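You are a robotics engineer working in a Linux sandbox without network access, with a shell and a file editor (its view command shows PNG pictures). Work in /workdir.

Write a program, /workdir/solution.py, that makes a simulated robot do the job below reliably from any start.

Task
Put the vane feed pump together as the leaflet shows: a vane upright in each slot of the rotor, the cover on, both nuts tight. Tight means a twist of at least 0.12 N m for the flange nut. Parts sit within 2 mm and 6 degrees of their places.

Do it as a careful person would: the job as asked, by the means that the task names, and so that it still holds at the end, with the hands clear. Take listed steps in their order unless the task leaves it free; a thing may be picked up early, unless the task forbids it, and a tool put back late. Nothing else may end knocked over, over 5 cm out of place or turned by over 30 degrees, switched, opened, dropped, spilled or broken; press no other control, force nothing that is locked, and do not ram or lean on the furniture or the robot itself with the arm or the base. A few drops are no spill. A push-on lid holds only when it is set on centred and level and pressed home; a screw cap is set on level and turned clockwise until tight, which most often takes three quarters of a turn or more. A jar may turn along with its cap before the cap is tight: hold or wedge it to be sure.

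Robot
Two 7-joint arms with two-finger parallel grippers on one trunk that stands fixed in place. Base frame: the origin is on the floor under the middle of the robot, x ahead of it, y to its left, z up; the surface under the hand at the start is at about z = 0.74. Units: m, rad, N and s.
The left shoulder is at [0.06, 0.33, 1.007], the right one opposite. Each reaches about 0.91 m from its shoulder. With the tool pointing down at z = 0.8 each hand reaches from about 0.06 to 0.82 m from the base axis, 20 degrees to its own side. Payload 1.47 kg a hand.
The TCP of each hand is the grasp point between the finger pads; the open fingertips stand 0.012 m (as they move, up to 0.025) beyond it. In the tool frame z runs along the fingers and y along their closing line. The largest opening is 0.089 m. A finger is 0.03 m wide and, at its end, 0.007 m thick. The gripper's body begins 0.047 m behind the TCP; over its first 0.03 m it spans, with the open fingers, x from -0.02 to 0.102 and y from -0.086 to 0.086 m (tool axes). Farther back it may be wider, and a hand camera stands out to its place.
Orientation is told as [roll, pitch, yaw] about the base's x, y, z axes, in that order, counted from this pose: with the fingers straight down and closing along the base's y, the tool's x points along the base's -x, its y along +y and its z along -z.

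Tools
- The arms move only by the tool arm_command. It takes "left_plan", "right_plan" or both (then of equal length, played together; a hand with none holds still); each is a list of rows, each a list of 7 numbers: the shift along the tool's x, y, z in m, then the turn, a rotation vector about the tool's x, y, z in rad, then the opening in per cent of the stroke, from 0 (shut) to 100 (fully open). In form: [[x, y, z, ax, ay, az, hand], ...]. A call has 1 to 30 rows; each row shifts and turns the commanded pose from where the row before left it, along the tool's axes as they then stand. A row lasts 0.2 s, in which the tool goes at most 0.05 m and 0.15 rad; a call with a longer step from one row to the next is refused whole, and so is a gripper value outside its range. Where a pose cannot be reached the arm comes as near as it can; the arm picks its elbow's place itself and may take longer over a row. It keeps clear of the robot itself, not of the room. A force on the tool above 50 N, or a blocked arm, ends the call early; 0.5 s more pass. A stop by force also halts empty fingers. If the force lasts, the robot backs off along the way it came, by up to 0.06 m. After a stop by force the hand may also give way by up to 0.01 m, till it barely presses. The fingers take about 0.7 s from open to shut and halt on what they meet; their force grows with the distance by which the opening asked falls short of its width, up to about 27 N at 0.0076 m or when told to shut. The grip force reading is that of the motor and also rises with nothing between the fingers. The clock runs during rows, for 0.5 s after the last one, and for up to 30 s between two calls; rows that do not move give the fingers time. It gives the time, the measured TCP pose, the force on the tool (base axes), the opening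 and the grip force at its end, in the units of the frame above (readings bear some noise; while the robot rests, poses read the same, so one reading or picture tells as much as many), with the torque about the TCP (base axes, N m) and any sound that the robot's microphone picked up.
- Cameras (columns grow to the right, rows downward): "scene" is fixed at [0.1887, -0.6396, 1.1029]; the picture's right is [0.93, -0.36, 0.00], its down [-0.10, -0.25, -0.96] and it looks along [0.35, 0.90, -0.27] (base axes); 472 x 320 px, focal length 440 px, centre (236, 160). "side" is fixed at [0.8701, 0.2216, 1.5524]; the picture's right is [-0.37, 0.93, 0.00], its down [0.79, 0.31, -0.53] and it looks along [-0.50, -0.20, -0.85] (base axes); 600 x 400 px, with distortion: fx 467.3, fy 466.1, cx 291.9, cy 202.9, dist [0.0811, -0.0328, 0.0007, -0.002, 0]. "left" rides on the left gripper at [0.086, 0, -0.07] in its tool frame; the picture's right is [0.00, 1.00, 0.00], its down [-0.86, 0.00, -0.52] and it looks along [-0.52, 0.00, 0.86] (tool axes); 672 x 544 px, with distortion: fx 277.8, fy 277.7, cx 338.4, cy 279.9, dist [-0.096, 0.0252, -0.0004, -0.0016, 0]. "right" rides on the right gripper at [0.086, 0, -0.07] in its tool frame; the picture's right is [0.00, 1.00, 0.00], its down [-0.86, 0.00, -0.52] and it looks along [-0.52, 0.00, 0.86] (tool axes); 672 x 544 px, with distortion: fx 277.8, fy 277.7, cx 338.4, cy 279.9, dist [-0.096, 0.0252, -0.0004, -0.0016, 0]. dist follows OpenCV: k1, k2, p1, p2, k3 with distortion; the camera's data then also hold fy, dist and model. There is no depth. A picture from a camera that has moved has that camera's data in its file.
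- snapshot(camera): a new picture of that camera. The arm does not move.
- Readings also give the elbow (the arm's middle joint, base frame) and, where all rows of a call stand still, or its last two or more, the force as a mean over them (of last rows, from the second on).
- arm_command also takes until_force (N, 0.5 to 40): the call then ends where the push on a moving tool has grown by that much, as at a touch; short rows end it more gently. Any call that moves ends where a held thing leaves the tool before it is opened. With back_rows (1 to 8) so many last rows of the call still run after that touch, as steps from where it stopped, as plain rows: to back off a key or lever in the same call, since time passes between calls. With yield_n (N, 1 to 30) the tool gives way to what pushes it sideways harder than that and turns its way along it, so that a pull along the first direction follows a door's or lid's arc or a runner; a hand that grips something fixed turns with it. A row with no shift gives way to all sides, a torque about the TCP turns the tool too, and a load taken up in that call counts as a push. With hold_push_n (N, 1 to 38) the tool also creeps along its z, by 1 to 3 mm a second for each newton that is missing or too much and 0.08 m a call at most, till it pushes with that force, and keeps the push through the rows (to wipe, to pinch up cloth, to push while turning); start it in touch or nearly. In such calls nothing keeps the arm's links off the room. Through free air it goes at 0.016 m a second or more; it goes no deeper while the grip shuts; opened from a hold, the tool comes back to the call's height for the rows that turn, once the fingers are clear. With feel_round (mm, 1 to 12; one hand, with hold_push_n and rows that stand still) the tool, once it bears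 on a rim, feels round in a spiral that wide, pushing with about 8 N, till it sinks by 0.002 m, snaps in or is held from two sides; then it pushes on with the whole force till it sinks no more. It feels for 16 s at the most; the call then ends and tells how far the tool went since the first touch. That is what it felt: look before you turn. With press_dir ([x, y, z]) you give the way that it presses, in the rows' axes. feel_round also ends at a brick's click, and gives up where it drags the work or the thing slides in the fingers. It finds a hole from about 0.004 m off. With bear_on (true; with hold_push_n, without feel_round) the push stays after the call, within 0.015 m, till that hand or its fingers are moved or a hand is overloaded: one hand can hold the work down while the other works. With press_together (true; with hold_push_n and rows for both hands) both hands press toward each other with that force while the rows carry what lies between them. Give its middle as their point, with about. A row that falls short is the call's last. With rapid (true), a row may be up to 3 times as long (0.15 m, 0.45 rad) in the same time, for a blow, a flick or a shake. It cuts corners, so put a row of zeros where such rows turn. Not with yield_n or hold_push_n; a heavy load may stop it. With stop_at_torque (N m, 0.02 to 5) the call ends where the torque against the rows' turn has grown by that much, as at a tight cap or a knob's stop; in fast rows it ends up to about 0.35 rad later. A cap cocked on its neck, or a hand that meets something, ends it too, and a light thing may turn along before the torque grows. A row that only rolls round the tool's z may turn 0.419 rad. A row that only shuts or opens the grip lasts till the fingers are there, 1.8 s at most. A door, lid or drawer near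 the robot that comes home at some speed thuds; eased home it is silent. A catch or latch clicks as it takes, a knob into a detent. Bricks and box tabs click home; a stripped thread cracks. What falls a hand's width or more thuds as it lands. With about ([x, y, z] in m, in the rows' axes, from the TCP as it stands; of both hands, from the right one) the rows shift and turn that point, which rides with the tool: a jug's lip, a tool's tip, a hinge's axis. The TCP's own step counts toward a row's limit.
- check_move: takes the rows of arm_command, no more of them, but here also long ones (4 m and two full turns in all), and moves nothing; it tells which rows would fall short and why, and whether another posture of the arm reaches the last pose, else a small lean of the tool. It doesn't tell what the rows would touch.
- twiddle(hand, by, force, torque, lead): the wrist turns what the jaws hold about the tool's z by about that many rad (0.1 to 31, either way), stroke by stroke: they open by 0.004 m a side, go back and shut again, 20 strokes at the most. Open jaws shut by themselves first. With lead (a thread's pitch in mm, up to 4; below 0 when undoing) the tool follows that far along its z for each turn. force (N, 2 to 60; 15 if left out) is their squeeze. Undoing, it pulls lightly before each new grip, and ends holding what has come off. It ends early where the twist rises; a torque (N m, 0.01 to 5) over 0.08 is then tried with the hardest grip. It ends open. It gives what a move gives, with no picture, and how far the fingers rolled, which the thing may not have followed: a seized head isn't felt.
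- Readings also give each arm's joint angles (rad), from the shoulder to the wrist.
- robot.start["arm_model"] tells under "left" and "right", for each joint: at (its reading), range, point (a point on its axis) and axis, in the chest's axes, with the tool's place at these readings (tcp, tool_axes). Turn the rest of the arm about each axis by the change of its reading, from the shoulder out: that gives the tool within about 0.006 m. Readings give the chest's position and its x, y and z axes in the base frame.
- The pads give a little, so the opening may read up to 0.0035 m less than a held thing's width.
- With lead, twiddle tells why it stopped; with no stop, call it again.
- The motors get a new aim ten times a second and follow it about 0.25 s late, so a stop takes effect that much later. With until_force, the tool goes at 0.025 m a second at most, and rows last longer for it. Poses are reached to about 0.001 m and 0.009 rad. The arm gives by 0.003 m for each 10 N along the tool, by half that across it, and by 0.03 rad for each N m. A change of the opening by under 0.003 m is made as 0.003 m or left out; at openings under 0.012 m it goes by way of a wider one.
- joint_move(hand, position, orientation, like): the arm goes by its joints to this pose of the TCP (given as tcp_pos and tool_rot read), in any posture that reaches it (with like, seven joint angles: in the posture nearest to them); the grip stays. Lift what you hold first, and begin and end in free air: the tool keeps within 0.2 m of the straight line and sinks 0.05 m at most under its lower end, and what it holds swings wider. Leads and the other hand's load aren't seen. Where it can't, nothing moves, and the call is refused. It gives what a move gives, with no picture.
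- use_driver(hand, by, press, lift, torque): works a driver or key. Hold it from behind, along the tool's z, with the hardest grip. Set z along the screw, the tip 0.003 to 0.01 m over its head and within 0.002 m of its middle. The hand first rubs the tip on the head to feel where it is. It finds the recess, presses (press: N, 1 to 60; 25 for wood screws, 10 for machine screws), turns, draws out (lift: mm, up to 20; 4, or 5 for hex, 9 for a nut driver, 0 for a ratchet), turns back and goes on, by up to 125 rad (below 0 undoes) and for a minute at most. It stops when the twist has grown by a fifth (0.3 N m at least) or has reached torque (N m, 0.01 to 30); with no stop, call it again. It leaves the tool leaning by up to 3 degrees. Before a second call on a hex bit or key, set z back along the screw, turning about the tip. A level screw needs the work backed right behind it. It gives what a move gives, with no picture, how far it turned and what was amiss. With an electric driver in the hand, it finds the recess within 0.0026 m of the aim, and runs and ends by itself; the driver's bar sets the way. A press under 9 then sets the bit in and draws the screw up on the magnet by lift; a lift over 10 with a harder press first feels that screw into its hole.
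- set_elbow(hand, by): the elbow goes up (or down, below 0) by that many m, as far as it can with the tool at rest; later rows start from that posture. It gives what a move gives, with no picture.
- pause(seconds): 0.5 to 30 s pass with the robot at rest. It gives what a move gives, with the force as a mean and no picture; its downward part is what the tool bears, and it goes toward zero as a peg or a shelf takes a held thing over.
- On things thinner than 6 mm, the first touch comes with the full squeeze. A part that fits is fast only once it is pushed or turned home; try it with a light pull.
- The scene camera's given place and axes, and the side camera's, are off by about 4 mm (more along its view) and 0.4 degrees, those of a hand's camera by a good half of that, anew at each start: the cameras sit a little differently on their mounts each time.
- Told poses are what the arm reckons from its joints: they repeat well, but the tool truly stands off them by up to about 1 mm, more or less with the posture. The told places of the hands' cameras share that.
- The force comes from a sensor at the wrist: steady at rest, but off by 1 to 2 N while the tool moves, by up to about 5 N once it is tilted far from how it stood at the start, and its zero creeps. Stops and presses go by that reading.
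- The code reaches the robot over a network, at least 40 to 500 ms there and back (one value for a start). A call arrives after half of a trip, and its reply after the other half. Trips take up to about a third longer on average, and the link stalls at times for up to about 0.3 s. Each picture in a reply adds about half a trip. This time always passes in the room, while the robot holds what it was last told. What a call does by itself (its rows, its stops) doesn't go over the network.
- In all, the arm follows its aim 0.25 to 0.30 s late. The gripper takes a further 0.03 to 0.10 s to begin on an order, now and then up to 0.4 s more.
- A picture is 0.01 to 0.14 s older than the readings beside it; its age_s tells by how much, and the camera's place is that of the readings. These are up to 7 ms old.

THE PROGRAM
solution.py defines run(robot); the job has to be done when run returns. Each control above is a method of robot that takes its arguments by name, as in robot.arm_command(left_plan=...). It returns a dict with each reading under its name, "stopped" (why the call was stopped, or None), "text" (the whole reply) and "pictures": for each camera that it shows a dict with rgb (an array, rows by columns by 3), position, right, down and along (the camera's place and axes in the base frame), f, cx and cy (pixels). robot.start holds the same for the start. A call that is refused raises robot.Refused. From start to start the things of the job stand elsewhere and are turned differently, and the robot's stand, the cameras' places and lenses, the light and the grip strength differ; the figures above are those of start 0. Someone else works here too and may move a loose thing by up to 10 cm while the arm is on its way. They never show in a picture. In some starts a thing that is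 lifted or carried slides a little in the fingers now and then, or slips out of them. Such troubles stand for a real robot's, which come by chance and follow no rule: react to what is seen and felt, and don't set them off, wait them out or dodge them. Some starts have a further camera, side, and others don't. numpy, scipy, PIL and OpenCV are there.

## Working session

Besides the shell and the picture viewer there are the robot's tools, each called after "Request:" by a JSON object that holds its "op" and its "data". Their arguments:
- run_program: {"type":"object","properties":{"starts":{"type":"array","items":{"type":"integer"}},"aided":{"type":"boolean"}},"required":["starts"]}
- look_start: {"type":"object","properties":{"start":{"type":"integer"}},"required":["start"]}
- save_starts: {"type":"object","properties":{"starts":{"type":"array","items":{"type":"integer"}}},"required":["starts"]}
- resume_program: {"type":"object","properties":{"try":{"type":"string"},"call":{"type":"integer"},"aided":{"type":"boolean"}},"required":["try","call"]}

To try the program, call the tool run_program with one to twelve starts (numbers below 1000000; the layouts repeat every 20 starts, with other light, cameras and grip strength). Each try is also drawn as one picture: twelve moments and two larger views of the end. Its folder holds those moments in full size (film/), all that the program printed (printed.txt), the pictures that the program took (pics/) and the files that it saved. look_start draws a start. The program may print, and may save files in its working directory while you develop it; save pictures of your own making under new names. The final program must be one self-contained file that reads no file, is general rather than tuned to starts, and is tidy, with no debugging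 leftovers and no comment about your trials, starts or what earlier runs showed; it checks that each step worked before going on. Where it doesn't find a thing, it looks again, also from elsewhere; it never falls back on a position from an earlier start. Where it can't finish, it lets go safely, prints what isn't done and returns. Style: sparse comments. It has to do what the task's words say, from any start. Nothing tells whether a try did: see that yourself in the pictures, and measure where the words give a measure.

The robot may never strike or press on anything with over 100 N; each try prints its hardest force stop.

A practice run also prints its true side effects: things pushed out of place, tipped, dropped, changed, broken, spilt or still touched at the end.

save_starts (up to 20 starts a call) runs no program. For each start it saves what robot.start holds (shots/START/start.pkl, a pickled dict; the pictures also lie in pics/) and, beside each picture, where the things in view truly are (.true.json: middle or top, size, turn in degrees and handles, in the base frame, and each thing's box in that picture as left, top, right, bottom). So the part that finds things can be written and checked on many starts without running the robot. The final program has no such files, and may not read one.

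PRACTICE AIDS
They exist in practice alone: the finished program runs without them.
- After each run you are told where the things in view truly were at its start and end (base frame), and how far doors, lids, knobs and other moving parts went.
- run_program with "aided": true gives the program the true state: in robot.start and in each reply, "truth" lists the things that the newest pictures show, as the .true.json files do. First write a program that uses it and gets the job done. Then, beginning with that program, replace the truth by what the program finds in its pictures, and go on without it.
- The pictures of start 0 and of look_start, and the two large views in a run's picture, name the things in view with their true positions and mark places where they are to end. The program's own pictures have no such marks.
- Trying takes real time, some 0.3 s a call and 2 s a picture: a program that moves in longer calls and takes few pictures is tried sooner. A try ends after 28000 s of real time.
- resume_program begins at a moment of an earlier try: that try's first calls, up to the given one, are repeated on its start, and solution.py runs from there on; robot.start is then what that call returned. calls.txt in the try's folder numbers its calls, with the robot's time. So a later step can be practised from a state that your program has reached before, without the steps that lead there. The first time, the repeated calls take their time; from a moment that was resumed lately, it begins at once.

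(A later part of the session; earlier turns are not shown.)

```bash
cd /workdir/dev; cat src/30_vision.py src/35_find.py
```

```text
# ---------------------------------------------------------------- pictures

CAMERA = Pose((85.7 * MM, 0, -70 * MM), turn(y=-0.5425) @ turn(z=PI / 2))
BRONZE, STEEL, DARK, MAT = range(4)


def ramp(x, low, high):
    return np.clip((x - low) / (high - low), 0, 1)


def sample(image, uv, mode=cv2.INTER_LINEAR):
    flat = np.ascontiguousarray(uv, np.float32).reshape(-1, 2)
    padded = np.zeros((-(-len(flat) // 512) * 512, 2), np.float32)
    padded[:len(flat)] = flat
    values = cv2.remap(image, padded.reshape(-1, 512, 2), None, mode)
    return values.reshape(len(padded), -1)[:len(flat)].reshape(uv.shape[:-1] + image.shape[2:])


class View:
    """A hand camera's picture, placed by the TCP reading and the arm's calibrated camera mount."""

    def __init__(self, picture, arm):
        self.arm = arm
        axes = np.array([picture["right"], picture["down"], picture["along"]], float).T
        self.told = Pose(arm.pose.pos - arm.bias, Rotation.from_matrix(axes).as_matrix() @ CAMERA.rot.T)
        self.focal = np.array([picture["f"], picture.get("fy", picture["f"])])
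        self.centre = np.array([picture["cx"], picture["cy"]]) - 0.5
        self.dist = np.array(picture.get("dist", np.zeros(5)), float)
        self.image = np.asarray(picture["rgb"], np.float32)
        self.clear = self.past_fingers(arm.width)

    @property
    def tool(self):
        return self.told.moved(*self.arm.bias)

    @property
    def camera(self):
        return self.tool @ self.arm.mount

    def project(self, points):
        camera = self.camera
        q = (points - camera.pos) @ camera.rot
        depth = np.maximum(q[..., 2], 1e-3)
        x, y = np.clip(q[..., 0] / depth, -2, 2), np.clip(q[..., 1] / depth, -2, 2)
        k1, k2, p1, p2, k3 = self.dist
        r = x * x + y * y
        gain = 1 + r * (k1 + r * (k2 + r * k3))
        bent = [x * gain + 2 * p1 * x * y + p2 * (r + 2 * x * x), y * gain + p1 * (r + 2 * y * y) + 2 * p2 * x * y]
        return np.stack(bent, -1) * self.focal + self.centre

    def past_fingers(self, width):
        clear = np.zeros(self.image.shape[:2], np.uint8)
        clear[4:-54, 4:-4] = 1
        for box in hand_boxes(width, width)[:10]:
            corners = np.array(list(itertools.product(*box.reshape(3, 2))))
            hull = cv2.convexHull(self.project(self.tool @ corners).astype(np.float32))
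            cv2.fillConvexPoly(clear, np.round(hull).astype(np.int32), 0)
        return cv2.erode(clear, np.ones((5, 5), np.uint8))

    def sees(self, points, bodies=()):
        seen = sample(self.clear, self.project(points), cv2.INTER_NEAREST) > 0
        eye = self.camera.pos
        rays = unit(points - eye)
        for body in bodies:
            near = seen & (np.linalg.norm(np.cross(rays, body.pos - eye), axis=-1) < body.shape.radius + MM)
            if near.any():
                local = body.pose.inv()
                seen[near] = ~body.shape.blocks(local @ points[near], local @ eye)
        return seen

    def outline(self, points, tangents):
        """Pixels and unit normals of edge points."""
        uv = self.project(points)
        run = unit(self.project(points + tangents * MM) - uv)
        return uv, np.c_[run[:, 1], -run[:, 0]]

    def tensor(self):
        soft = cv2.GaussianBlur(np.log(self.image + 25), (0, 0), 0.8)
        gx, gy = (cv2.Sobel(soft, cv2.CV_32F, *order) / 8 for order in ((1, 0), (0, 1)))
        return np.dstack([(gx * gx).sum(2), (gx * gy).sum(2), (gy * gy).sum(2)])

    def contrast(self, uv, normals):
        """0 to 1: how clearly an edge runs across the normals at these pixels."""
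        xx, xy, yy = np.moveaxis(sample(self.tensor, uv), -1, 0)
        nx, ny = normals[..., 0], normals[..., 1]
        across = nx * nx * xx + 2 * nx * ny * xy + ny * ny * yy
        excess = np.maximum(across - 3 * (xx + yy - across), 0)
        return np.sqrt(excess / (xx + yy + 0.06 ** 2))

    def hues(self):
        """Red over green, green over blue, and brightness, all as logarithms."""
        r, g, b = np.moveaxis(np.log(cv2.GaussianBlur(self.image, (0, 0), 0.8) + 6), -1, 0)
        return np.dstack([r - g, g - b, (r + g + b) / 3])

    def colours(self):
        """0 to 1 for each pixel: BRONZE, STEEL, DARK and MAT, judged against the board's wood."""
        red, yellow, light = np.moveaxis(self.hues - self.arm.wood, -1, 0)
        bronze = ramp(red + yellow, 0.1, 0.25)
        mat = ramp(yellow - red, 0.02, 0.14) * ramp(-yellow, 0.02, 0.08)
        dark = ramp(-light, 0.25, 0.6) * ramp(-yellow, 0.05, 0.2) * (1 - mat * ramp(light, -1.2, -0.8))
        steel = np.maximum(ramp(-yellow, 0.12, 0.24) * (1 - mat), dark)
        return np.dstack([bronze, steel, dark, mat]).astype(np.float32)

    def edge_offsets(self, uv, normals, reach):
        """Distance along each normal to the likeliest edge, in pixels, and its weight."""
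        steps = np.arange(-reach - 1.5, reach + 1.6, 0.5)
        line = uv[:, None] + normals[:, None] * steps[:, None]
        beside = (normals[:, ::-1] * (1, -1))[:, None]
        profile = sum(sample(self.image, line + k * beside, cv2.INTER_CUBIC) for k in (-1, 0, 1)) / 3
        slope = ndimage.gaussian_filter1d(np.linalg.norm(profile[:, 2:] - profile[:, :-2], axis=2), 0.8, axis=1)
        before, here, after, steps = slope[:, :-2], slope[:, 1:-1], slope[:, 2:], steps[2:-2]
        merit = ((here >= after) & (here > before)) * np.sqrt(here) * np.exp(-(steps / reach) ** 2)
        best = np.arange(len(uv)), merit.argmax(1)
        fraction = (before - after)[best] / np.minimum((before - 2 * here + after)[best], -1e-6) / 2
        weight = (merit[best] > 0) * np.clip((here[best] - 2.5) / 8, 0, 1)
        return steps[best[1]] + np.clip(fraction, -1, 1) / 2, weight


def edge_terms(view, points, tangents, reach):
    """For edge points: how a shift moves each across its edge in the picture, its offset there, and a weight."""
    uv, normals = view.outline(points, tangents)
    pull = np.stack([((view.project(points + e * 1e-4) - uv) * normals).sum(1) / 1e-4 for e in np.eye(3)], 1)
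    return (pull, *view.edge_offsets(uv, normals, reach))


def leverage(frame, points, pull):
    """The pull of edge points on a shift and a turn of the frame that carries them."""
    pull = pull @ frame.rot
    return np.c_[pull, np.cross(frame.inv() @ points, pull)]


def departure(start, pose):
    change = start.inv() @ pose
    return np.r_[change.pos, rotvec(change.rot)]


def stepped(pose, step):
    return pose @ Pose(step[:3], turn(*step[3:6]))


def solve(terms, reach, drift, slack):
    """Robust least squares on rows (derivatives, offset, weight); returns the step and the share that match."""
    terms = np.vstack(terms)
    jacobian, offsets, weights = terms[:, :-2], terms[:, -2], terms[:, -1]
    stiffness, step = (1.0 / np.asarray(slack, float)) ** 2, np.zeros(len(drift))
    for scale in (reach, reach / 2, reach / 3, reach / 4, reach / 4):
        w = weights / (1 + ((offsets - jacobian @ step) / scale) ** 2)
        step = np.linalg.solve(jacobian.T @ (jacobian * w[:, None]) + np.diag(stiffness),
                               jacobian.T @ (w * offsets) - stiffness * drift)
    return step, np.mean(weights * (np.abs(offsets - jacobian @ step) < 0.8))


def visible_edges(shape, pose, view, others=()):
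    shapes = [HOUSING, PLATE] if shape is HOUSING else [shape]
    points, tangents = pose @ np.vstack([s.points for s in shapes]), np.vstack([s.tangents for s in shapes])
    seen = view.sees(points, [Body(s, pose) for s in shapes] + list(others))
    return points[seen], tangents[seen] @ pose.rot.T


FREE = (5 * MM,) * 3 + (0.2,) * 3
LEVEL = (5 * MM,) * 3 + (1e-3, 1e-3, 0.2)
ROUGH = (MM,) * 3 + (0.03,) * 3
STANDING = (5 * MM, 5 * MM, 0.1 * MM, 1e-3, 1e-3, 0.2)


def refine(shape, start, views, others=(), slack=FREE, reaches=(4, 3, 2, 1.5), axes=np.eye(3)):
    """Move a shape until its edges lie on those in the pictures; slack is how far off it may be along the axes.

    Where there are several views, each may be misplaced a little.
    """
    frame = origin = Pose(start.pos, axes)
    within, errors, share = origin.inv() @ start, np.zeros((len(views), 3)), 0.0
    slack = np.r_[slack, np.full(errors.size, 0.2 * MM if len(views) > 1 else 1e-6)]
    for reach in reaches:
        terms = []
        for k, view in enumerate(views):
            points, tangents = visible_edges(shape, (frame @ within).moved(*errors[k]), view, others)
            if len(points):
                pull, offsets, weights = edge_terms(view, points, tangents, reach)
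                terms.append(np.c_[leverage(frame, points, pull), np.kron(np.eye(len(views))[k], pull),
                                   offsets, weights])
        if sum(map(len, terms)) < 6:
            return Body(shape, start, 0.0)
        step, share = solve(terms, reach, np.r_[departure(origin, frame), errors.ravel()], slack)
        frame, errors = stepped(frame, step), errors + step[6:].reshape(-1, 3)
    return Body(shape, frame @ within, share)


def calibrate(arm, views, housing=None, reaches=(9, 6, 4, 3, 2)):
    """Fit the camera's mount to the open pads in the views, and to the housing if its pose is given."""
    pads, along = pad_edges()
    pose = housing or Pose()
    for reach in reaches:
        terms = []
        edges = [(view, view.tool @ pads, along @ view.tool.rot.T, 0) for view in views]
        edges += [(view, *visible_edges(HOUSING, pose, view), 1) for view in views if housing]
        for view, points, tangents, on_housing in (e for e in edges if len(e[1])):
            pull, offsets, weights = edge_terms(view, points, tangents, reach)
            terms.append(np.c_[-leverage(view.camera, points, pull), on_housing * leverage(pose, points, pull),
                               offsets, weights])
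        drift = np.r_[departure(CAMERA, arm.mount), np.zeros(6)]
        step, share = solve(terms, reach, drift, (3 * MM,) * 3 + (2e-3,) * 3 + LEVEL)
        arm.mount, pose = stepped(arm.mount, step), stepped(pose, step[6:])
    return Body(HOUSING, pose, share)


def search(shape, pose, shifts, views, others=()):
    """The shift of the pose at which the shape's edges show most clearly: (score, pose)."""
    total, count = np.zeros(len(shifts)), 0
    for view in views:
        points, tangents = visible_edges(shape, pose, view, others)
        if not len(points):
            continue
        thin = max(1, len(points) // 60)
        uv, normals = view.outline(points[::thin], tangents[::thin])
        slide = view.project(pose.pos + shifts) - view.project(pose.pos)
        total += view.contrast(uv + slide[:, None], normals).sum(1)
        count += len(uv)
    return total.max() / (count + 10), pose.moved(*shifts[total.argmax()])


def lattice(radius, step, heights=(0.0,)):
    a = np.arange(-radius, radius + step / 2, step)
    return np.array([(x, y, z) for x in a for y in a for z in heights if math.hypot(x, y) <= radius * 1.05])


class Grid:
    """The work area seen from above."""

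    def __init__(self, cell):
        self.cell, self.origin = cell, np.array([0.15, -0.55])
        self.size = (round(0.75 / cell), round(1.1 / cell))

    def points(self, z):
        ij = np.moveaxis(np.indices(self.size), 0, -1)
        return np.dstack([self.origin + ij * self.cell, np.full(self.size, z)])

    def index(self, points):
        ij = np.round((points[..., :2] - self.origin) / self.cell).astype(int)
        return np.clip(ij[..., 0], 0, self.size[0] - 1), np.clip(ij[..., 1], 0, self.size[1] - 1)

    def paint(self, image, points, value):
        hull = cv2.convexHull(((points[:, :2] - self.origin) / self.cell)[:, ::-1].astype(np.float32))
        cv2.fillConvexPoly(image, np.round(hull * 16).astype(np.int32), value, shift=4)
        return image

    def peaks(self, score, spacing, floor, most):
        crest = (score == ndimage.maximum_filter(score, int(2 * spacing / self.cell) | 1)) & (score > floor)
        cells = np.argwhere(crest)[np.argsort(-score[crest])[:most]]
        return [self.origin + ij * self.cell for ij in cells]


GRID = Grid(2 * MM)


def circle_scores(view, z, radii):
    """How well level circles of these radii at height z fit round each grid cell."""
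    points = GRID.points(z)
    uv = view.project(points)
    seen = sample(view.clear, uv, cv2.INTER_NEAREST)
    score = np.zeros(GRID.size, np.float32)
    angles = np.arange(12) * PI / 12
    for a in angles:
        radial = np.array([math.cos(a), math.sin(a)])
        run = unit(view.project(points + (-radial[1] * MM, radial[0] * MM, 0)) - uv)
        contrast = view.contrast(uv, run[..., ::-1] * (1, -1)) * seen
        for r in np.r_[radii, -np.array(radii)]:
            score += ndimage.shift(contrast, radial * r / GRID.cell, order=1)
    return score / (2 * len(angles) * len(radii))


def find_housing(views):
    best = Body(HOUSING, Pose())
    for view in views:
        for xy in GRID.peaks(circle_scores(view, HOUSING_Z, (34 * MM, 27.4 * MM)), 20 * MM, 0.2, 3):
            poses = [Pose((*xy, HOUSING_Z), turn(z=a)) for a in np.arange(0, PI, PI / 24)]
            pose = max((search(HOUSING, p, lattice(4 * MM, 2 * MM), [view]) for p in poses), key=lambda t: t[0])[1]
            for flip in (0, PI):
                body = refine(HOUSING, pose.turned(z=flip), [view], slack=(5 * MM, 5 * MM, MM, 1e-3, 1e-3, 0.2))
                best = max(best, body, key=lambda b: b.support)
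    return best


def find_board(housing, views, others):
    poses = [Pose((*housing.pos[:2], BOARD_Z), housing.rot).turned(z=flip).along(x=-35 * MM) for flip in (0, PI)]
    pose = max((search(BOARD, p, lattice(30 * MM, MM), views, others) for p in poses), key=lambda t: t[0])[1]
    return refine(BOARD, pose, views, others, STANDING).pose


def wood_colour(views, board, others):
    points = board @ (lattice(0.1, 0.01) * (1, 2, 1))
    return np.median(np.vstack([sample(v.hues, v.project(points[v.sees(points, others)])) for v in views]), axis=0)


def colour_map(views, heights, others):
    """The colours at these heights over the grid, averaged over the views that see each cell."""
    points = GRID.points(heights)
    total, count = np.zeros(GRID.size + (4,), np.float32), np.zeros(GRID.size, np.float32)
    for view in views:
        clear = view.clear.copy()
        for slab in (body.pose @ slab for body in others for slab in body.shape.slabs):
            hull = cv2.convexHull(view.project(slab).astype(np.float32))
            cv2.fillConvexPoly(clear, np.round(hull).astype(np.int32), 0)
        uv = view.project(points)
        rays = view.camera.pos - points
        weight = sample(cv2.erode(clear, np.ones((5, 5), np.uint8)), uv, cv2.INTER_NEAREST) * unit(rays)[..., 2] ** 6
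        total += sample(view.colours, uv) * weight[..., None]
        count += weight
    return total / (count[..., None] + 0.01)


def disc(radius):
    return cv2.getStructuringElement(cv2.MORPH_ELLIPSE, (2 * round(radius / GRID.cell) + 1,) * 2)


def large_patches(mask):
    """The patches of a mask that are wider than any part."""
    mask = cv2.morphologyEx(mask.astype(np.uint8), cv2.MORPH_CLOSE, disc(2 * MM))
    patches = cv2.morphologyEx(mask, cv2.MORPH_OPEN, disc(42 * MM))
    for _ in range(12):
        patches = cv2.dilate(patches, disc(2 * MM)) & mask
    return patches > 0


def floor_map(board):
    return GRID.paint(np.full(GRID.size, TABLE_Z, np.float32), board @ BOARD.corners, BOARD_Z)


def clutter_map(colours, board):
    """Heights over the table to keep above: flat cardboard is low, anything else may rise steeply."""
    beside = floor_map(board) < BOARD_Z - MM
    bare = colours[..., MAT] > 0.5
    labels = ndimage.label(bare & beside)[0]
    bare = labels == np.bincount(labels[labels > 0], minlength=1).argmax()
    card = large_patches(beside & (colours.sum(2) < 0.4))
    things = large_patches(beside & ~bare & ~card)
    drop = things & (GRID.points(0)[..., 0] < board.pos[0] - 0.11) & (ndimage.uniform_filter(colours[..., DARK], 15) > 0.4)
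    depth = ndimage.distance_transform_edt(things & ~drop) * GRID.cell
    return np.where(depth > 0, np.clip(15 * MM + 1.5 * depth, 35 * MM, 0.2), 10 * MM * card), things


def blob_scores(colours, shape):
    """How much more of the part's colour there is on its footprint than round it."""
    channels, inner, outer = {COVER: ([STEEL, BRONZE], 0, 32), RING: ([STEEL], 22, 27), ROTOR: ([STEEL], 0, 18),
                              NUT: ([STEEL], 0, 7.5), VANE: ([BRONZE], 0, 4.5)}[shape]
    r = np.linalg.norm(np.indices((51, 51)) - 25, axis=0) * GRID.cell / MM
    on, off = (r >= inner) & (r <= outer), (r < inner - 8) | ((r > outer + 7) & (r < outer + 13))
    return cv2.filter2D(colours[..., channels].sum(2), -1, on / on.sum() - off / off.sum())


def spins(period, step):
    return [turn(z=a) for a in np.radians(np.arange(0, period, step))]


def attitudes(shape):
    """The ways that a part can rest on a flat top."""
    if shape is VANE:
        return [spin @ lie for lie in (np.eye(3), turn(x=PI / 2), turn(y=PI / 2)) for spin in spins(180, 15)]
    if shape is NUT:
        return ([spin @ flip for flip in (np.eye(3), turn(x=PI)) for spin in spins(60, 15)]
                + [spin @ lie for lie in (turn(x=1.74), turn(y=1.64)) for spin in spins(360, 20)])
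    return {RING: spins(1, 1), ROTOR: spins(90, 10), COVER: spins(180, 10)}[shape]


def resting(shape, rot, xy, floor):
    return Pose((*xy, floor - (shape.corners @ rot[2]).min()), rot)


def resting_poses(shape, xy, board):
    """Poses with their slack: flat on the board or the table, or leaning over the board's edge."""
    local = (board.inv() @ (*xy, 0))[:2]
    beyond = np.abs(local) - BOARD.corners.max(0)[:2]
    floors = [z for z, able in ((BOARD_Z, beyond.max() < 8 * MM), (TABLE_Z, beyond.max() > -3 * MM)) if able]
    poses = [(resting(shape, rot, xy, z), STANDING) for rot in attitudes(shape) for z in floors]
    if shape.radius > 15 * MM and -8 * MM < beyond.max() < shape.radius + 10 * MM:
        for k in np.flatnonzero(beyond > -8 * MM):
            hinge = np.cross(UP, board.rot[:, k] * np.sign(local[k]))
            poses += [(resting(shape, turn(*hinge * lean) @ rot, xy, TABLE_Z), FREE)
                      for rot in attitudes(shape) for lean in (0.22, 0.37, 0.52)]
    return poses


def best_views(views, point, others, most):
    seeing = [v for v in views if v.sees(point + lattice(8 * MM, 8 * MM), others).mean() > 0.7]
    return sorted(seeing, key=lambda v: np.linalg.norm(v.camera.pos - point))[:most]


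def fit_part(shape, xy, views, others, board):
    views = best_views(views, np.array([*xy, BOARD_Z + 5 * MM]), others, 4)
    if not views:
        return Body(shape, Pose())
    big = shape.radius > 15 * MM
    shifts, reaches = (lattice(9 * MM, MM), (5, 4, 3, 2, 1.5)) if big else (lattice(5 * MM, MM), (3, 2, 2, 1.5))
    tried = [(*search(shape, pose, shifts, views, others), slack) for pose, slack in resting_poses(shape, xy, board)]
    tried.sort(key=lambda t: -t[0])
    fits = [(refine(shape, pose, views, others, slack, reaches), slack) for _, pose, slack in tried[:6]]
    body, slack = max(fits, key=lambda fit: fit[0].support)
    body.leaning = slack is FREE
    return body
```

```bash
cd /workdir/dev; cat src/40_arm.py src/50_bench.py
```

```text
# ---------------------------------------------------------------- arms

TRAVEL_Z = HOUSING_Z + 82 * MM
SWING_Z = HOUSING_Z + 0.17


class Arm:
    def __init__(self, robot, hand):
        self.robot, self.hand = robot, hand
        self.side = 1 if hand == "left" else -1
        start = robot.start
        chest = Pose(start["chest position"], np.array(start["chest axes"]).T)
        self.shoulder = chest @ start["arm_model"][hand]["point"][0]
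        self.mount, self.bias, self.wood = CAMERA, np.zeros(3), np.zeros(3)
        self.opening, self.parked = 100.0, False
        self.read(start)
        self.aim = self.pose

    def read(self, reply):
        rot = Rotation.from_euler("xyz", reply[self.hand + "_tool_rot"]).as_matrix() @ TOOL_DOWN
        self.pose = Pose(reply[self.hand + "_tcp_pos"] + self.bias, rot)
        self.width = reply[self.hand + "_width"]
        self.force = np.array(reply[self.hand + "_wrist_force"])
        self.joints = np.array(reply[self.hand + "_joint angles"])
        self.halted = bool(reply["stopped"]) or "stopped in row" in reply["text"]
        self.text = reply["text"]

    def shift_frame(self, shift):
        self.bias = self.bias + shift
        self.pose, self.aim = self.pose.moved(*shift), self.aim.moved(*shift)

    def bearing(self, pos):
        return math.atan2(pos[1] - self.shoulder[1], pos[0] - self.shoulder[0])

    def roll(self, pose, near=PI):
        """The last joint's angle for a pose, roughly: 0 and 2 pi lie at its two stops."""
        level = turn(*-swing(-UP, pose.rot[:, 2])) @ pose.rot @ TOOL_DOWN
        roll = self.side * (math.atan2(level[1, 0], level[0, 0]) - self.bearing(pose.pos))
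        return near + (roll - near + PI) % (2 * PI) - PI

    def upright(self, pos, roll):
        return pointing_down(pos, self.bearing(pos) + self.side * roll)

    def stretch(self, pose):
        """Distance from the shoulder to the wrist."""
        axis = pose.rot[:, 2]
        span = pose.pos - 0.247 * axis - self.shoulder
        return np.linalg.norm(span - 0.076 * unit(span - (span @ axis) * axis))

    def slew(self, pose):
        """How far a level tool points away from the line of the arm, positive across the body."""
        heading = math.atan2(pose.rot[1, 2], pose.rot[0, 2])
        return -self.side * ((heading - self.bearing(pose.pos) + PI) % (2 * PI) - PI)

    def effort(self, pose):
        """A cost for the posture that this pose needs; infinite if it is out of reach."""
        lean, stretch, distance = PI - pose.tilt, self.stretch(pose), apart(pose.pos, self.shoulder)
        if lean > 1.2:
            slew = self.slew(pose)
            able = 0.45 < abs(slew) < 1.25 and (slew > 0 or distance > 0.53)
            cost = 4 * abs(abs(slew) - 0.9)
        else:
            cost = 0.15 * abs(self.roll(pose) - PI)
            able = lean < 0.7 and abs(self.roll(pose) - PI) < PI - 0.25 - 1.5 * lean and distance > 0.22
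        return cost + 25 * max(stretch - 0.57, 0) if able and stretch < 0.638 else np.inf

    def line(self, start, goal, step, near):
        """Poses from start to goal, turning the way that keeps the last joint off its stops."""
        rolls = np.array([self.roll(start, near), self.roll(goal)])
        yaws = np.array([self.bearing(start.pos), self.bearing(goal.pos)]) + self.side * rolls
        leans = swing(-UP, start.rot[:, 2]), swing(-UP, goal.rot[:, 2])
        angle = abs(yaws[1] - yaws[0]) + np.linalg.norm(leans[1] - leans[0])
        n = max(1, math.ceil(max(np.linalg.norm(goal.pos - start.pos) / step, angle / 0.145)))
        return [Pose(start.pos + f * (goal.pos - start.pos),
                     turn(*(leans[0] + f * (leans[1] - leans[0])))
                     @ turn(z=yaws[0] + f * (yaws[1] - yaws[0])) @ TOOL_DOWN)
                for f in np.arange(1, n + 1) / n]

    def path(self, goals, step):
        poses, near = [self.aim], self.joints[6] + PI
        for goal in goals:
            if len(poses) > 1:
                poses.append(poses[-1])
            poses += self.line(poses[-1], goal, step, near)
            near = PI
        return poses

    def rows(self, poses):
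        steps = [a.inv() @ b for a, b in zip(poses, poses[1:])]
        return [[*map(float, s.pos), *map(float, rotvec(s.rot)), self.opening] for s in steps]

    def command(self, rows, **options):
        self.read(self.robot.arm_command(**{self.hand + "_plan": rows}, **options))

    def move(self, *goals, step=0.04, rest=0, **options):
        """Go through the goals; False if the move was stopped on the way."""
        self.parked = False
        poses = self.path(goals, step)
        poses += [poses[-1]] * rest
        for i in range(0, len(poses) - 1, 30):
            chunk = poses[i:i + 31]
            self.command(self.rows(chunk), **options)
            self.track(chunk[-1])
            if self.halted:
                return False
        return True

    def track(self, aim):
        """Keep the notion of the commanded pose in step with the readings."""
        off = aim.inv() @ self.pose
        self.aim = Pose(self.pose.pos if self.halted or np.linalg.norm(off.pos) > 2.5 * MM else aim.pos,
                        self.pose.rot if np.linalg.norm(rotvec(off.rot)) > 0.02 else aim.rot)

    def travel(self, goal, rest=2):
        """Go to the goal by way of a height that clears the pump."""
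        lean = max(math.sin(p.tilt) for p in (self.aim, goal))
        height = TRAVEL_Z + 35 * MM * lean ** 2
        goals = [Pose((*p.pos[:2], height), p.rot) for p in (self.aim, goal) if p.pos[2] < height - 8 * MM]
        return self.move(*goals, goal, rest=rest)

    def creep(self, goal, force=5):
        """Go slowly to the goal or to a touch; False at a touch."""
        return self.move(goal, step=3 * MM, until_force=force)

    def descend(self, goal, height, force=5):
        """Come straight down on the goal, taking out at this height what the arm strays sideways."""
        if not self.creep(goal.moved(z=height), force):
            return False
        return self.creep(goal.moved(*(goal.pos - self.pose.pos)[:2]), force)

    def feel(self, push):
        self.command(self.rows([self.aim] * 3), hold_push_n=push, feel_round=3)
        self.aim = Pose(self.pose.pos, self.aim.rot)

    def repose(self, pose, like):
        """Change over to the posture nearest to these joint angles, high above the bench."""
        angles = Rotation.from_matrix(pose.rot @ TOOL_DOWN).as_euler("xyz")
        try:
            self.read(self.robot.joint_move(hand=self.hand, position=(pose.pos - self.bias).tolist(),
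                                            orientation=angles.tolist(), like=[float(q) for q in like]))
        except self.robot.Refused as e:
            note("refused", str(e)[:300])
            return False
        self.aim = self.pose
        note("repose", self.joints, dd(pose, self.pose), self.halted)
        return not self.halted

    def turn_level(self, pose):
        """Bring the tool level above the pose, with the wrist on top so that the forearm stays high."""
        way, azimuth = np.sign(self.slew(pose)), -self.side * self.bearing(pose.pos)
        like = [azimuth + 0.3 * way, 1.0, -0.8 * way, 2.0, 2.3 * way, 1.95, -2.5 * way]
        high = Pose((*pose.pos[:2], SWING_Z), pose.rot)
        return self.repose(high.turned(y=-0.05), like) and self.joints[5] > 0.3

    def turn_down(self, roll=PI):
        """Bring the tool to point down, in the arm's plainest posture."""
        pose = self.upright((*self.aim.pos[:2], SWING_Z), roll)
        self.move(Pose(pose.pos, self.aim.rot))
        if not self.repose(pose, [-self.side * self.bearing(pose.pos), 0.2, 0.0, 1.7, 0.0, 1.4, roll - PI]):
            self.move(pose)

    def open(self, width):
        """Ask for this opening from the next move on."""
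        self.opening = float(np.clip(100 * width / STROKE, 0, 100))

    def grip(self, width):
        self.open(width)
        self.command(self.rows([self.aim] * 3))

    def look(self):
        return View(self.robot.snapshot(camera=self.hand)["pictures"][self.hand], self)

    def park(self):
        if not self.parked:
            roll = float(np.clip(self.joints[6] + PI, 0.8, 2 * PI - 0.8))
            self.travel(self.upright(self.shoulder + (0.27, 0.03 * self.side, 0.03), roll), rest=0)
            self.parked = True


# ---------------------------------------------------------------- the bench

KIT = {COVER: 1, RING: 1, ROTOR: 1, NUT: 2, VANE: 4}
FINE = Grid(MM)
SURE = 0.55

# Camera places from the housing (y toward the arm's own side), the TCP's height over it, and the tool's yaw.
STATIONS = [(-0.15, 0.14, 0.12, 0.3), (-0.11, 0.0, 0.08, 0.3), (0.0, -0.08, 0.08, 1.57),
            (0.09, 0.0, 0.08, 3.14), (0.09, 0.15, 0.12, 3.14)]
FAR_STATIONS = [(0.05, 0.27, 0.17, 2.6), (0.0, 0.08, 0.15, 1.57), (-0.1, 0.27, 0.17, 1.2), (-0.2, 0.05, 0.17, 0.6)]


class Bench:
    """Where the housing, the board and the parts are, in a frame that both arms are registered to."""

    def __init__(self, robot):
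        self.robot = robot
        self.arms = [Arm(robot, hand) for hand in ("right", "left")]
        self.housing = self.board = self.clutter = self.searchable = None
        self.loose, self.fitted = [], []

    @property
    def fixed(self):
        return [self.housing, Body(PLATE, self.housing.pose)] + self.fitted

    def bodies(self, but=None):
        return [body for body in self.fixed + self.loose if body is not but]

    def fitted_part(self, shape):
        return next(body for body in self.fitted if body.shape is shape)

    def use(self, arm):
        for other in self.arms:
            if other is not arm:
                other.park()

    def look_from(self, arm, xy, z, yaw):
        """A picture with the camera above xy, or as near to that as the arm can."""
        pose = pointing_down((*xy, z), yaw).along(x=-CAMERA.pos[0])
        reach = np.clip(apart(pose.pos, arm.shoulder), 0.25, 0.69)
        pose.pos[:2] = arm.shoulder[:2] + reach * unit(pose.pos[:2] - arm.shoulder[:2])
        self.use(arm)
        arm.open(STROKE)
        arm.travel(arm.upright(pose.pos, np.clip(arm.roll(pose), 0.4, 2 * PI - 0.4)))
        return arm.look()

    def tour(self, arm, stations):
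        if abs(arm.joints[6] + PI - stations[-1][3]) < abs(arm.joints[6] + PI - stations[0][3]):
            stations = stations[::-1]
        return [self.look_from(arm, self.housing.pos[:2] + (x, y * arm.side), HOUSING_Z + z, yaw * arm.side)
                for x, y, z, yaw in stations]

    def find_housing(self):
        self.housing = find_housing([View(self.robot.start["pictures"][arm.hand], arm) for arm in self.arms])
        for arm, x, y in itertools.product(self.arms, (0.4, 0.55), (0.0, 0.2)):
            if self.housing.support > SURE:
                return
            self.housing = find_housing([self.look_from(arm, (x, y * arm.side), HOUSING_Z + 0.2, 0.4 * arm.side)])
        if self.housing.support < SURE:
            raise Trouble("the housing is not to be found")

    def register(self, arm, views):
        """Calibrate the arm's camera, and shift the arm's frame so that it has the housing where the bench has."""
        calibrate(arm, views)
        pose = search(HOUSING, self.housing.pose, lattice(8 * MM, MM, (-4 * MM, 0, 4 * MM)), views)[1]
        flips = [refine(HOUSING, pose.turned(z=flip), views, slack=LEVEL) for flip in (0, PI)]
        housing = calibrate(arm, views, max(flips, key=lambda body: body.support).pose, (3, 2, 1.5))
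        if housing.support < SURE:
            raise Trouble("the housing cannot be measured")
        if self.board is None:
            self.housing = Body(HOUSING, Pose((*housing.pos[:2], HOUSING_Z), level(housing.pose.rot)))
        arm.shift_frame(self.housing.pos - housing.pos)
        if self.board is None:
            self.board = find_board(self.housing.pose, views, self.fixed)
        arm.wood = wood_colour(views, self.board, self.fixed)

    def explore(self):
        self.find_housing()
        views = []
        for arm in self.arms:
            own = self.tour(arm, STATIONS)
            self.register(arm, own)
            views += own
        colours = colour_map(views, TABLE_Z + 3 * MM, self.fixed)
        self.clutter, things = clutter_map(colours, self.board)
        near = ndimage.distance_transform_edt(floor_map(self.board) < BOARD_Z - MM) * GRID.cell < 0.16
        self.searchable = near & ~ndimage.binary_dilation(things, iterations=3)
        self.spot(views)

    def missing(self, shape):
        return KIT[shape] - sum(body.shape is shape for body in self.loose + self.fitted)

    def spot(self, views):
        """Look in these views for the parts whose places are not known."""
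        for shape in (shape for shape in KIT if self.missing(shape)):
            heights = floor_map(self.board) + (16 * MM if shape is COVER else 7 * MM)
            scores = blob_scores(colour_map(views, heights, self.bodies()), shape) * self.searchable
            for xy in GRID.peaks(scores, 12 * MM, 0.25, self.missing(shape) + 3):
                if self.missing(shape):
                    part = fit_part(shape, xy, views, self.bodies(), self.board)
                    if part.support > SURE and all(apart(part.pos, b.pos) > 6 * MM for b in self.loose):
                        self.loose.append(part)

    def complete(self):
        return not any(self.missing(shape) for shape in KIT)

    def hunt(self):
        """Look round till the place of every part is known."""
        views = []
        for stations, arm in itertools.product((STATIONS, FAR_STATIONS), sorted(self.arms, key=lambda a: a.parked)):
            if not self.complete():
                views += self.tour(arm, stations)
                self.review(views)

    def review(self, views):
        """Forget the loose parts that these views show to be gone, and look for them anew."""
        for part in list(self.loose):
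            seeing = best_views(views, part.pos, self.bodies(part), 3)
            if seeing and refine(part.shape, part.pose, seeing, self.bodies(part), ROUGH).support < 0.42:
                self.loose.remove(part)
        self.spot(views)

    def heights(self, but=None):
        """The top of everything on the bench, seen from above."""
        top = (TABLE_Z + self.clutter[GRID.index(FINE.points(0))]).astype(np.float32)
        slabs = [self.board @ BOARD.corners] + [body.pose @ s for body in self.bodies(but) for s in body.shape.slabs]
        solid = np.zeros_like(top)
        for slab in sorted(slabs, key=lambda slab: slab[:, 2].max()):
            FINE.paint(solid, slab, float(slab[:, 2].max()))
        return np.maximum(top, solid)
```

```bash
cd /workdir/dev; cat src/60_plan.py src/70_work.py
```

```text
# ---------------------------------------------------------------- grasps

def stance(part):
    """The frame that grips refer to: the part's own, squared up if it lies on its side."""
    pose = part.pose
    if not part.lying:
        return pose
    axis = unit(pose.rot[:, 2] * (1, 1, 0))
    across = np.cross(UP, axis)
    wide = part.shape is VANE and abs(pose.rot[2, 1]) > abs(pose.rot[2, 0])
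    return Pose(pose.pos, np.c_[across, UP, axis] if wide else np.c_[-UP, across, axis])


class Grip:
    """A way to hold a part: the tool's pose in the part's frame.

    The hand comes from the z of facing, closes along its y and leans by pitch about that line.
    The given point of the part lies at side across the pads and at depth from their tips (all in mm).
    """

    def __init__(self, width, facing, point, side, depth, pitch=0.0, cost=0.0):
        self.width, self.cost = width * MM, cost
        rot = facing @ TOOL_DOWN @ turn(y=pitch)
        self.pose = Pose(np.array(point) * MM - rot @ (side * MM, 0, fingertip(self.width) - depth * MM), rot)


def grips_from_above(shape, pitches=(0.0,)):
    """Grips on the upper end of an upright part; each table lists choices with their costs."""
    spins = {RING: [(54, a, 0) for a in range(0, 360, 15)],
             ROTOR: [(38.6, a + b, 1.0 * (b > 0)) for a in range(0, 360, 90) for b in (0, 25, 45, 65)],
             VANE: [(6, 0, 0), (6, 180, 0), (11, 90, 3), (11, 270, 3)],
             COVER: [(22, a, 0) for a in range(0, 360, 60)],
             NUT: [(14.2, a + b, 0.2 * abs(b)) for a in range(0, 360, 60) for b in (0, -14, 14)]}[shape]
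    depths = {RING: [(7.5, 0), (5.5, 1)], ROTOR: [(7, 0), (5, 1)], VANE: [(7.5, 0), (6, 0.5), (4.5, 1.5)],
              COVER: [(11, 0), (8, 1)], NUT: [(7, 0), (5, 1.5)]}[shape]
    sides = {VANE: [(4, 0), (9, 0.3), (-4, 0.5), (-9, 0.8), (13, 2), (-13, 2.5)],
             NUT: [(0, 0), (7, 0.7), (-7, 1), (11, 2), (-11, 2.3), (13, 4), (-13, 4.3)]}.get(shape, [(0, 0)])
    if any(pitches):
        sides = [(0, 0), (10, 1), (-10, 1)]
    top = (0, 0, {COVER: 28.3, NUT: 6}.get(shape, 9))
    return [Grip(width, turn(z=math.radians(spin)), top, side, depth, pitch, a + b + c + 4 * abs(pitch))
            for (width, spin, a), (depth, b), (side, c), pitch in itertools.product(spins, depths, sides, pitches)]


def grips_as_it_lies(part, sides, crosswise=False):
    """Grips from above on a part that lies on its side; each side tells where the part's outer end is."""
    size = np.ptp(part.shape.corners, axis=0) / MM
    rot, grips = stance(part).rot, []
    foot_first = rot.T @ turn(z=math.atan2(-rot[1, 2], -rot[0, 2]))
    for quarter in range(0, 4, 1 if crosswise else 2):
        facing = foot_first @ turn(z=quarter * PI / 2)
        length, width, height = size @ np.abs(facing)
        grips += [Grip(width, facing, (0, 0, 0), side - np.sign(side) * length / 2, min(height / 2 - 1.3, 6), cost=cost)
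                  for side, cost in sides]
    return grips


@functools.lru_cache(None)
def hand_points(width, gap):
    """Points on the hand's outside while it opens by gap on each side of a part."""
    points = []
    for k, box in enumerate(hand_boxes(width, width + 2 * gap)):
        step, pad = (2.5 * MM, 0) if k < 4 else (7 * MM, 2 * MM)
        axes = [np.linspace(a - pad, b + pad, int((b - a) / step) + 2) for a, b in box.reshape(3, 2)]
        block = np.stack(np.meshgrid(*axes, indexing="ij"), -1)
        shell = np.ones(block.shape[:3], bool)
        shell[1:-1, 1:-1, 1:-1] = False
        points.append(block[shell])
    return np.vstack(points)


class Room:
    """How much room the hand has, from a height map grown sideways by several margins (mm)."""
    MARGINS = (1, 2, 3, 5)

    def __init__(self, heights):
        self.maps = [cv2.dilate(heights, cv2.getStructuringElement(cv2.MORPH_ELLIPSE, (2 * m + 1,) * 2))
                     for m in self.MARGINS]

    def cost(self, tool, width, gap, rise=0.0):
        """The cost of having the hand here, and how far it has to stay above, up to rise."""
        points = tool @ hand_points(width, gap)
        cells = FINE.index(points)
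        overlap = np.array([(heights[cells] - points[:, 2]).max() for heights in self.maps]) + 0.4 * MM
        lift = float(np.clip(overlap[0], 0, rise))
        return (np.inf, 6, 2.5, 1, 0)[int((overlap <= lift + 1e-4).sum())], lift


@dataclasses.dataclass
class Plan:
    """Take the part with this grip, the fingers opened by gap, and let it go lift above the target."""
    arm: Arm
    part: Body
    grip: Grip
    gap: float
    target: Pose = None
    lift: float = 0.0
    cost: float = np.inf


def posture_cost(arm, tool):
    return max(arm.effort(tool), arm.effort(tool.moved(z=max(0.02, TRAVEL_Z - tool.pos[2]))))


def ways_to_take(bench, room, part, grips):
    for grip in grips:
        tool = stance(part) @ grip.pose
        postures = [posture_cost(arm, tool) if tool.tilt > 2.2 else np.inf for arm in bench.arms]
        if min(postures) < np.inf:
            crowding, gap = min((room.cost(tool, grip.width, gap)[0] + cost, gap)
                                for gap, cost in ((4 * MM, 0), (2.5 * MM, 1.5)))
            for arm, posture in zip(bench.arms, postures):
                history = sum(4 * (old.arm is arm) + 3 for old in part.failed
                              if np.linalg.norm(old.grip.pose.rot - grip.pose.rot) < 0.3)
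                yield Plan(arm, part, grip, gap, cost=crowding + posture + grip.cost + history + 0.7 * arm.parked)


def plan_move(bench, part, grips, targets, rise=0.0):
    """The best way to take a part to one of the target poses, or None."""
    room, best, least = Room(bench.heights(but=part)), None, np.inf
    for plan in sorted(ways_to_take(bench, room, part, grips), key=lambda plan: plan.cost):
        arm, grip = plan.arm, plan.grip
        if plan.cost >= least:
            break
        roll = arm.roll(stance(part) @ grip.pose)
        for target in targets:
            tool = target @ grip.pose
            cost = plan.cost + posture_cost(arm, tool) + 0.1 * abs(arm.roll(tool) - roll)
            if cost < least:
                crowding, lift = room.cost(tool, grip.width, 2.5 * MM, rise)
                if cost + crowding < least:
                    least = cost + crowding
                    best = dataclasses.replace(plan, target=target, lift=lift, cost=least)
    return best


def seats(bench, shape):
    """The free places of a kind of part in the pump, in each way round that it may take."""
    housing = bench.housing.pose
    middle = housing.along(z=STACK / 2 - BORE_DEPTH)
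    if shape is RING:
        places = [middle]
    elif shape is ROTOR:
        places = [middle.along(x=SHAFT_X)]
    elif shape is VANE:
        places = [bench.fitted_part(ROTOR).pose.turned(z=k * PI / 2).along(x=SLOT_MIDDLE) for k in range(4)]
    elif shape is COVER:
        places = [housing.along(z=COVER_GAP)]
    else:
        places = [housing.along(y=side * STUD_Y, z=COVER_GAP + EAR + NUT_HEIGHT / 2) for side in (1, -1)]
    taken = [body.pos for body in bench.fitted if body.shape is shape]
    ways = {RING: 24, ROTOR: 4, VANE: 2, COVER: 2, NUT: 12}[shape]
    return [place.turned(z=2 * PI * k / ways) for place in places for k in range(ways)
            if all(apart(place.pos, pos) > 8 * MM for pos in taken)]


def perches(bench, shape):
    """Places to stand a small part on top of the pump, which is high enough for a level hand."""
    if shape is VANE:
        base, spots = bench.fitted_part(ROTOR).pose, [(13.3, 45 + 90 * k, 9) for k in range(4)]
    else:
        base, spots = bench.housing.pose.along(z=COVER_GAP), [(23.5, a, 14.3) for a in (-30, 0, 30, 150, 180, 210)]
    points = [base @ (turn(z=math.radians(a)) @ (r * MM, 0, z * MM)) for r, a, z in spots]
    return [resting(shape, rot, point[:2], point[2]) for point in points for rot in spins(360, 10)
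            if all(apart(point, body.pos) > 15 * MM for body in bench.loose if body.top > HOUSING_Z)]


def clearings(bench, part, rot):
    """The part, turned about the vertical from rot, at the most open places on the board."""
    space = ndimage.distance_transform_edt(np.abs(bench.heights(but=part) - BOARD_Z) < MM) * FINE.cell
    places = [xy for xy in FINE.peaks(space, 25 * MM, min(part.shape.radius + 8 * MM, 0.9 * space.max()), 4)]
    return [resting(part.shape, spin @ rot, xy, BOARD_Z) for xy in places for spin in spins(360, 30)]


def plan_fit(bench, part):
    if part.pose.tilt < 0.8:
        rise = {ROTOR: 9 * MM, VANE: 10 * MM}.get(part.shape, 0.0)
        return plan_move(bench, part, grips_from_above(part.shape), seats(bench, part.shape), rise)


def plan_stand(bench, part):
    """Take a lying part so that one end sticks out beside the pads, and stand it on that end."""
    if part.lying and part.shape in (VANE, NUT):
        sides = [(-22, 0), (-25, 0.5), (-27.5, 2)] if part.shape is VANE else [(-20.5, 0)]
        grips, targets = grips_as_it_lies(part, sides), perches(bench, part.shape)
        plans = [plan_move(bench, part, grips[:len(sides)], targets)]
        if part.shape is VANE:
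            plans.append(plan_move(bench, part, grips[len(sides):], [t.turned(x=PI) for t in targets]))
        return cheapest(plans)


def plan_shift(bench, part):
    """Take a part out of a tight spot in whatever way it can be held, and put it in the open."""
    if part.lying:
        grips = grips_as_it_lies(part, [(0, 0), (18, 1), (-18, 1), (22, 3), (-22, 3)], crosswise=True)
        return plan_move(bench, part, grips, clearings(bench, part, stance(part).rot))
    grips = grips_from_above(part.shape) + grips_from_above(part.shape, (-0.55, -0.3, 0.3, 0.55))
    return plan_move(bench, part, grips, clearings(bench, part, np.eye(3)), 4 * MM)


def cheapest(plans):
    return min(filter(None, plans), key=lambda plan: plan.cost, default=None)


# ---------------------------------------------------------------- the job

# How high over its seat a part first meets the pump, and how far it may be left to slide home.
ENTRY = {RING: 8 * MM, ROTOR: 18 * MM, VANE: 18 * MM, COVER: 26 * MM, NUT: 16 * MM}
RISE = {ROTOR: 9 * MM, VANE: 10 * MM}
FLAT = (3 * MM, 3 * MM, MM, 1e-3, 1e-3, 0.2)
IN_HAND = (0.7 * MM, 0.5 * MM, 1.5 * MM, 0.01, 0.03, 0.03)


def note(*a):
    print(*[np.round(x, 2) if isinstance(x, (np.ndarray, float)) else x for x in a])


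def dd(a, b):
    d = departure(a, b)
    return np.r_[d[:3] / MM, np.degrees(d[3:])]


def top_of(body):
    return (body.pose @ body.shape.corners)[:, 2].max()


class Fitter:
    def __init__(self, robot):
        self.robot, self.bench = robot, Bench(robot)

    def measure(self, part, views):
        others = self.bench.bodies(part)
        start = search(part.shape, part.pose, lattice(3 * MM, MM), views, others)[1]
        seen = refine(part.shape, start, views, others, FREE if part.leaning else FLAT, (3, 2, 2, 1.5))
        note(' measure', len(views), dd(part.pose, seen.pose), seen.support)
        if seen.support > 0.45:
            part.pose = seen.pose
        return seen.support > 0.45

    def take(self, plan):
        """Pick the part up; returns its pose in the tool frame, or None."""
        arm, part, grip = plan.arm, plan.part, plan.grip
        self.bench.use(arm)
        tool = part.pose @ grip.pose
        above = arm.upright((*part.pos[:2], TRAVEL_Z), arm.roll(tool))
        arm.opening = 100.0
        arm.travel(next(p for p in (above.along(x=-x * MM) for x in (50, 25, 0)) if arm.reaches(p) or p.pos[0] == above.pos[0]))
        views = [arm.look()]
        if not self.measure(part, views):
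            self.bench.review(views)
            return None
        arm.opening = 100 * (grip.width + 2 * plan.gap) / STROKE
        tool = part.pose @ grip.pose
        hover = top_of(part) + 26 * MM - (tool @ (0, 0, fingertip(grip.width)))[2]
        arm.travel(tool.moved(z=hover))
        views.append(arm.look())
        if not self.measure(part, views):
            self.bench.review(views)
            return None
        tool = part.pose @ grip.pose
        arm.move(tool.moved(z=hover - 20 * MM), step=0.01, rest=1)
        if not arm.move(tool, step=3 * MM, until_force=4):
            note(' blocked', arm.text[:200])
            arm.move(tool.moved(z=hover))
            return None
        arm.grip(0)
        note(' gripped', arm.width / MM, dd(tool, arm.pose), arm.force)
        held = arm.pose.inv() @ part.pose
        held.pos[1] = (grip.pose.inv()).pos[1]
        arm.move(tool.moved(z=6 * MM), step=3 * MM)
        return held

    def sight(self, plan, held):
        """From one picture: the part's pose in the hand, and the target as this arm sees it."""
        bench, arm, shape = self.bench, plan.arm, plan.part.shape
        view = arm.look()
        part = refine(shape, view.tool @ held, [view], bench.fixed, IN_HAND, (4, 3, 2, 1.5), view.tool.rot)
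        housing = refine(HOUSING, bench.housing.pose, [view], bench.fitted + [part], LEVEL)
        change = housing.pose @ bench.housing.pose.inv()
        note(' sight: hand', dd(Pose(held.pos), Pose((view.tool.inv() @ part.pose).pos, (view.tool.inv() @ part.pose).rot @ held.rot.T)), part.support,
             'housing', dd(bench.housing.pose, housing.pose), housing.support)
        if shape is VANE:
            rotor = next(body for body in bench.fitted if body.shape is ROTOR)
            others = [body for body in bench.fixed if body is not rotor] + [part]
            seen = refine(ROTOR, change @ rotor.pose, [view], others, (0.3 * MM, 0.3 * MM, 0.1 * MM, 1e-3, 1e-3, 0.1), (3, 2, 1.5))
            note('   rotor', dd(change @ rotor.pose, seen.pose), seen.support)
            change = seen.pose @ rotor.pose.inv()
        return view.tool.inv() @ part.pose, change @ plan.target

    def insert(self, plan, held):
        arm, shape = plan.arm, plan.part.shape
        entry = ENTRY[shape]
        arm.travel(plan.target.moved(z=entry + 10 * MM) @ held.inv())
        for attempt in range(3):
            held, target = self.sight(plan, held)
            tool = target @ held.inv()
            arm.move(tool.moved(z=entry + 3 * MM), step=3 * MM, until_force=5)
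            note(' at entry', dd(tool.moved(z=entry + 3 * MM), arm.pose))
            free = arm.move(tool.moved(z=plan.lift if plan.lift else -1.5 * MM), step=3 * MM, until_force=5)
            height = arm.pose.pos[2] - tool.pos[2]
            note(' down', free, height / MM, plan.lift / MM, dd(tool, arm.pose), arm.force, arm.width / MM)
            if height < plan.lift + 2.5 * MM or shape is NUT:
                break
            arm.look()
            arm.move(tool.moved(z=entry + 10 * MM), step=5 * MM, rest=2)
        arm.grip(plan.grip.width + 5 * MM)
        arm.move(arm.aim.moved(z=30 * MM), step=0.01)
        arm.travel(Pose((*arm.aim.pos[:2], TRAVEL_Z), arm.aim.rot))
        arm.grip(STROKE)
        view = arm.look()
        housing = refine(HOUSING, self.bench.housing.pose, [view], self.bench.fitted + [Body(shape, plan.target)], LEVEL)
        want = housing.pose @ self.bench.housing.pose.inv() @ plan.target
        seen = refine(shape, want, [view], self.bench.fixed, (0.5 * MM, 0.5 * MM, 3 * MM, 0.03, 0.03, 0.2))
        note(' check', dd(want, seen.pose), seen.support, housing.support)

    def fit(self, shape):
        bench = self.bench
        for _ in range(4):
            bench.hunt()
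            plans = [plan_move(bench, part, grips_from_above(shape), seats(bench, shape), RISE.get(shape, 0))
                     for part in bench.loose if part.shape is shape]
            plan = min(filter(None, plans), key=lambda plan: plan.cost, default=None)
            if not plan:
                raise Trouble("no plan")
            note(NAMES[shape], plan.arm.hand, plan.part.pos / MM, 'cost', plan.cost, 'w', plan.grip.width / MM, 'side', plan.grip.side / MM, 'lift', plan.lift / MM)
            held = self.take(plan)
            if held:
                self.insert(plan, held)
                bench.loose.remove(plan.part)
                bench.fitted.append(Body(shape, plan.target))
                return

    def assemble(self):
        self.bench.explore()
        for shape in (RING, ROTOR, VANE, VANE, VANE, VANE, COVER, NUT, NUT):
            self.fit(shape)
```

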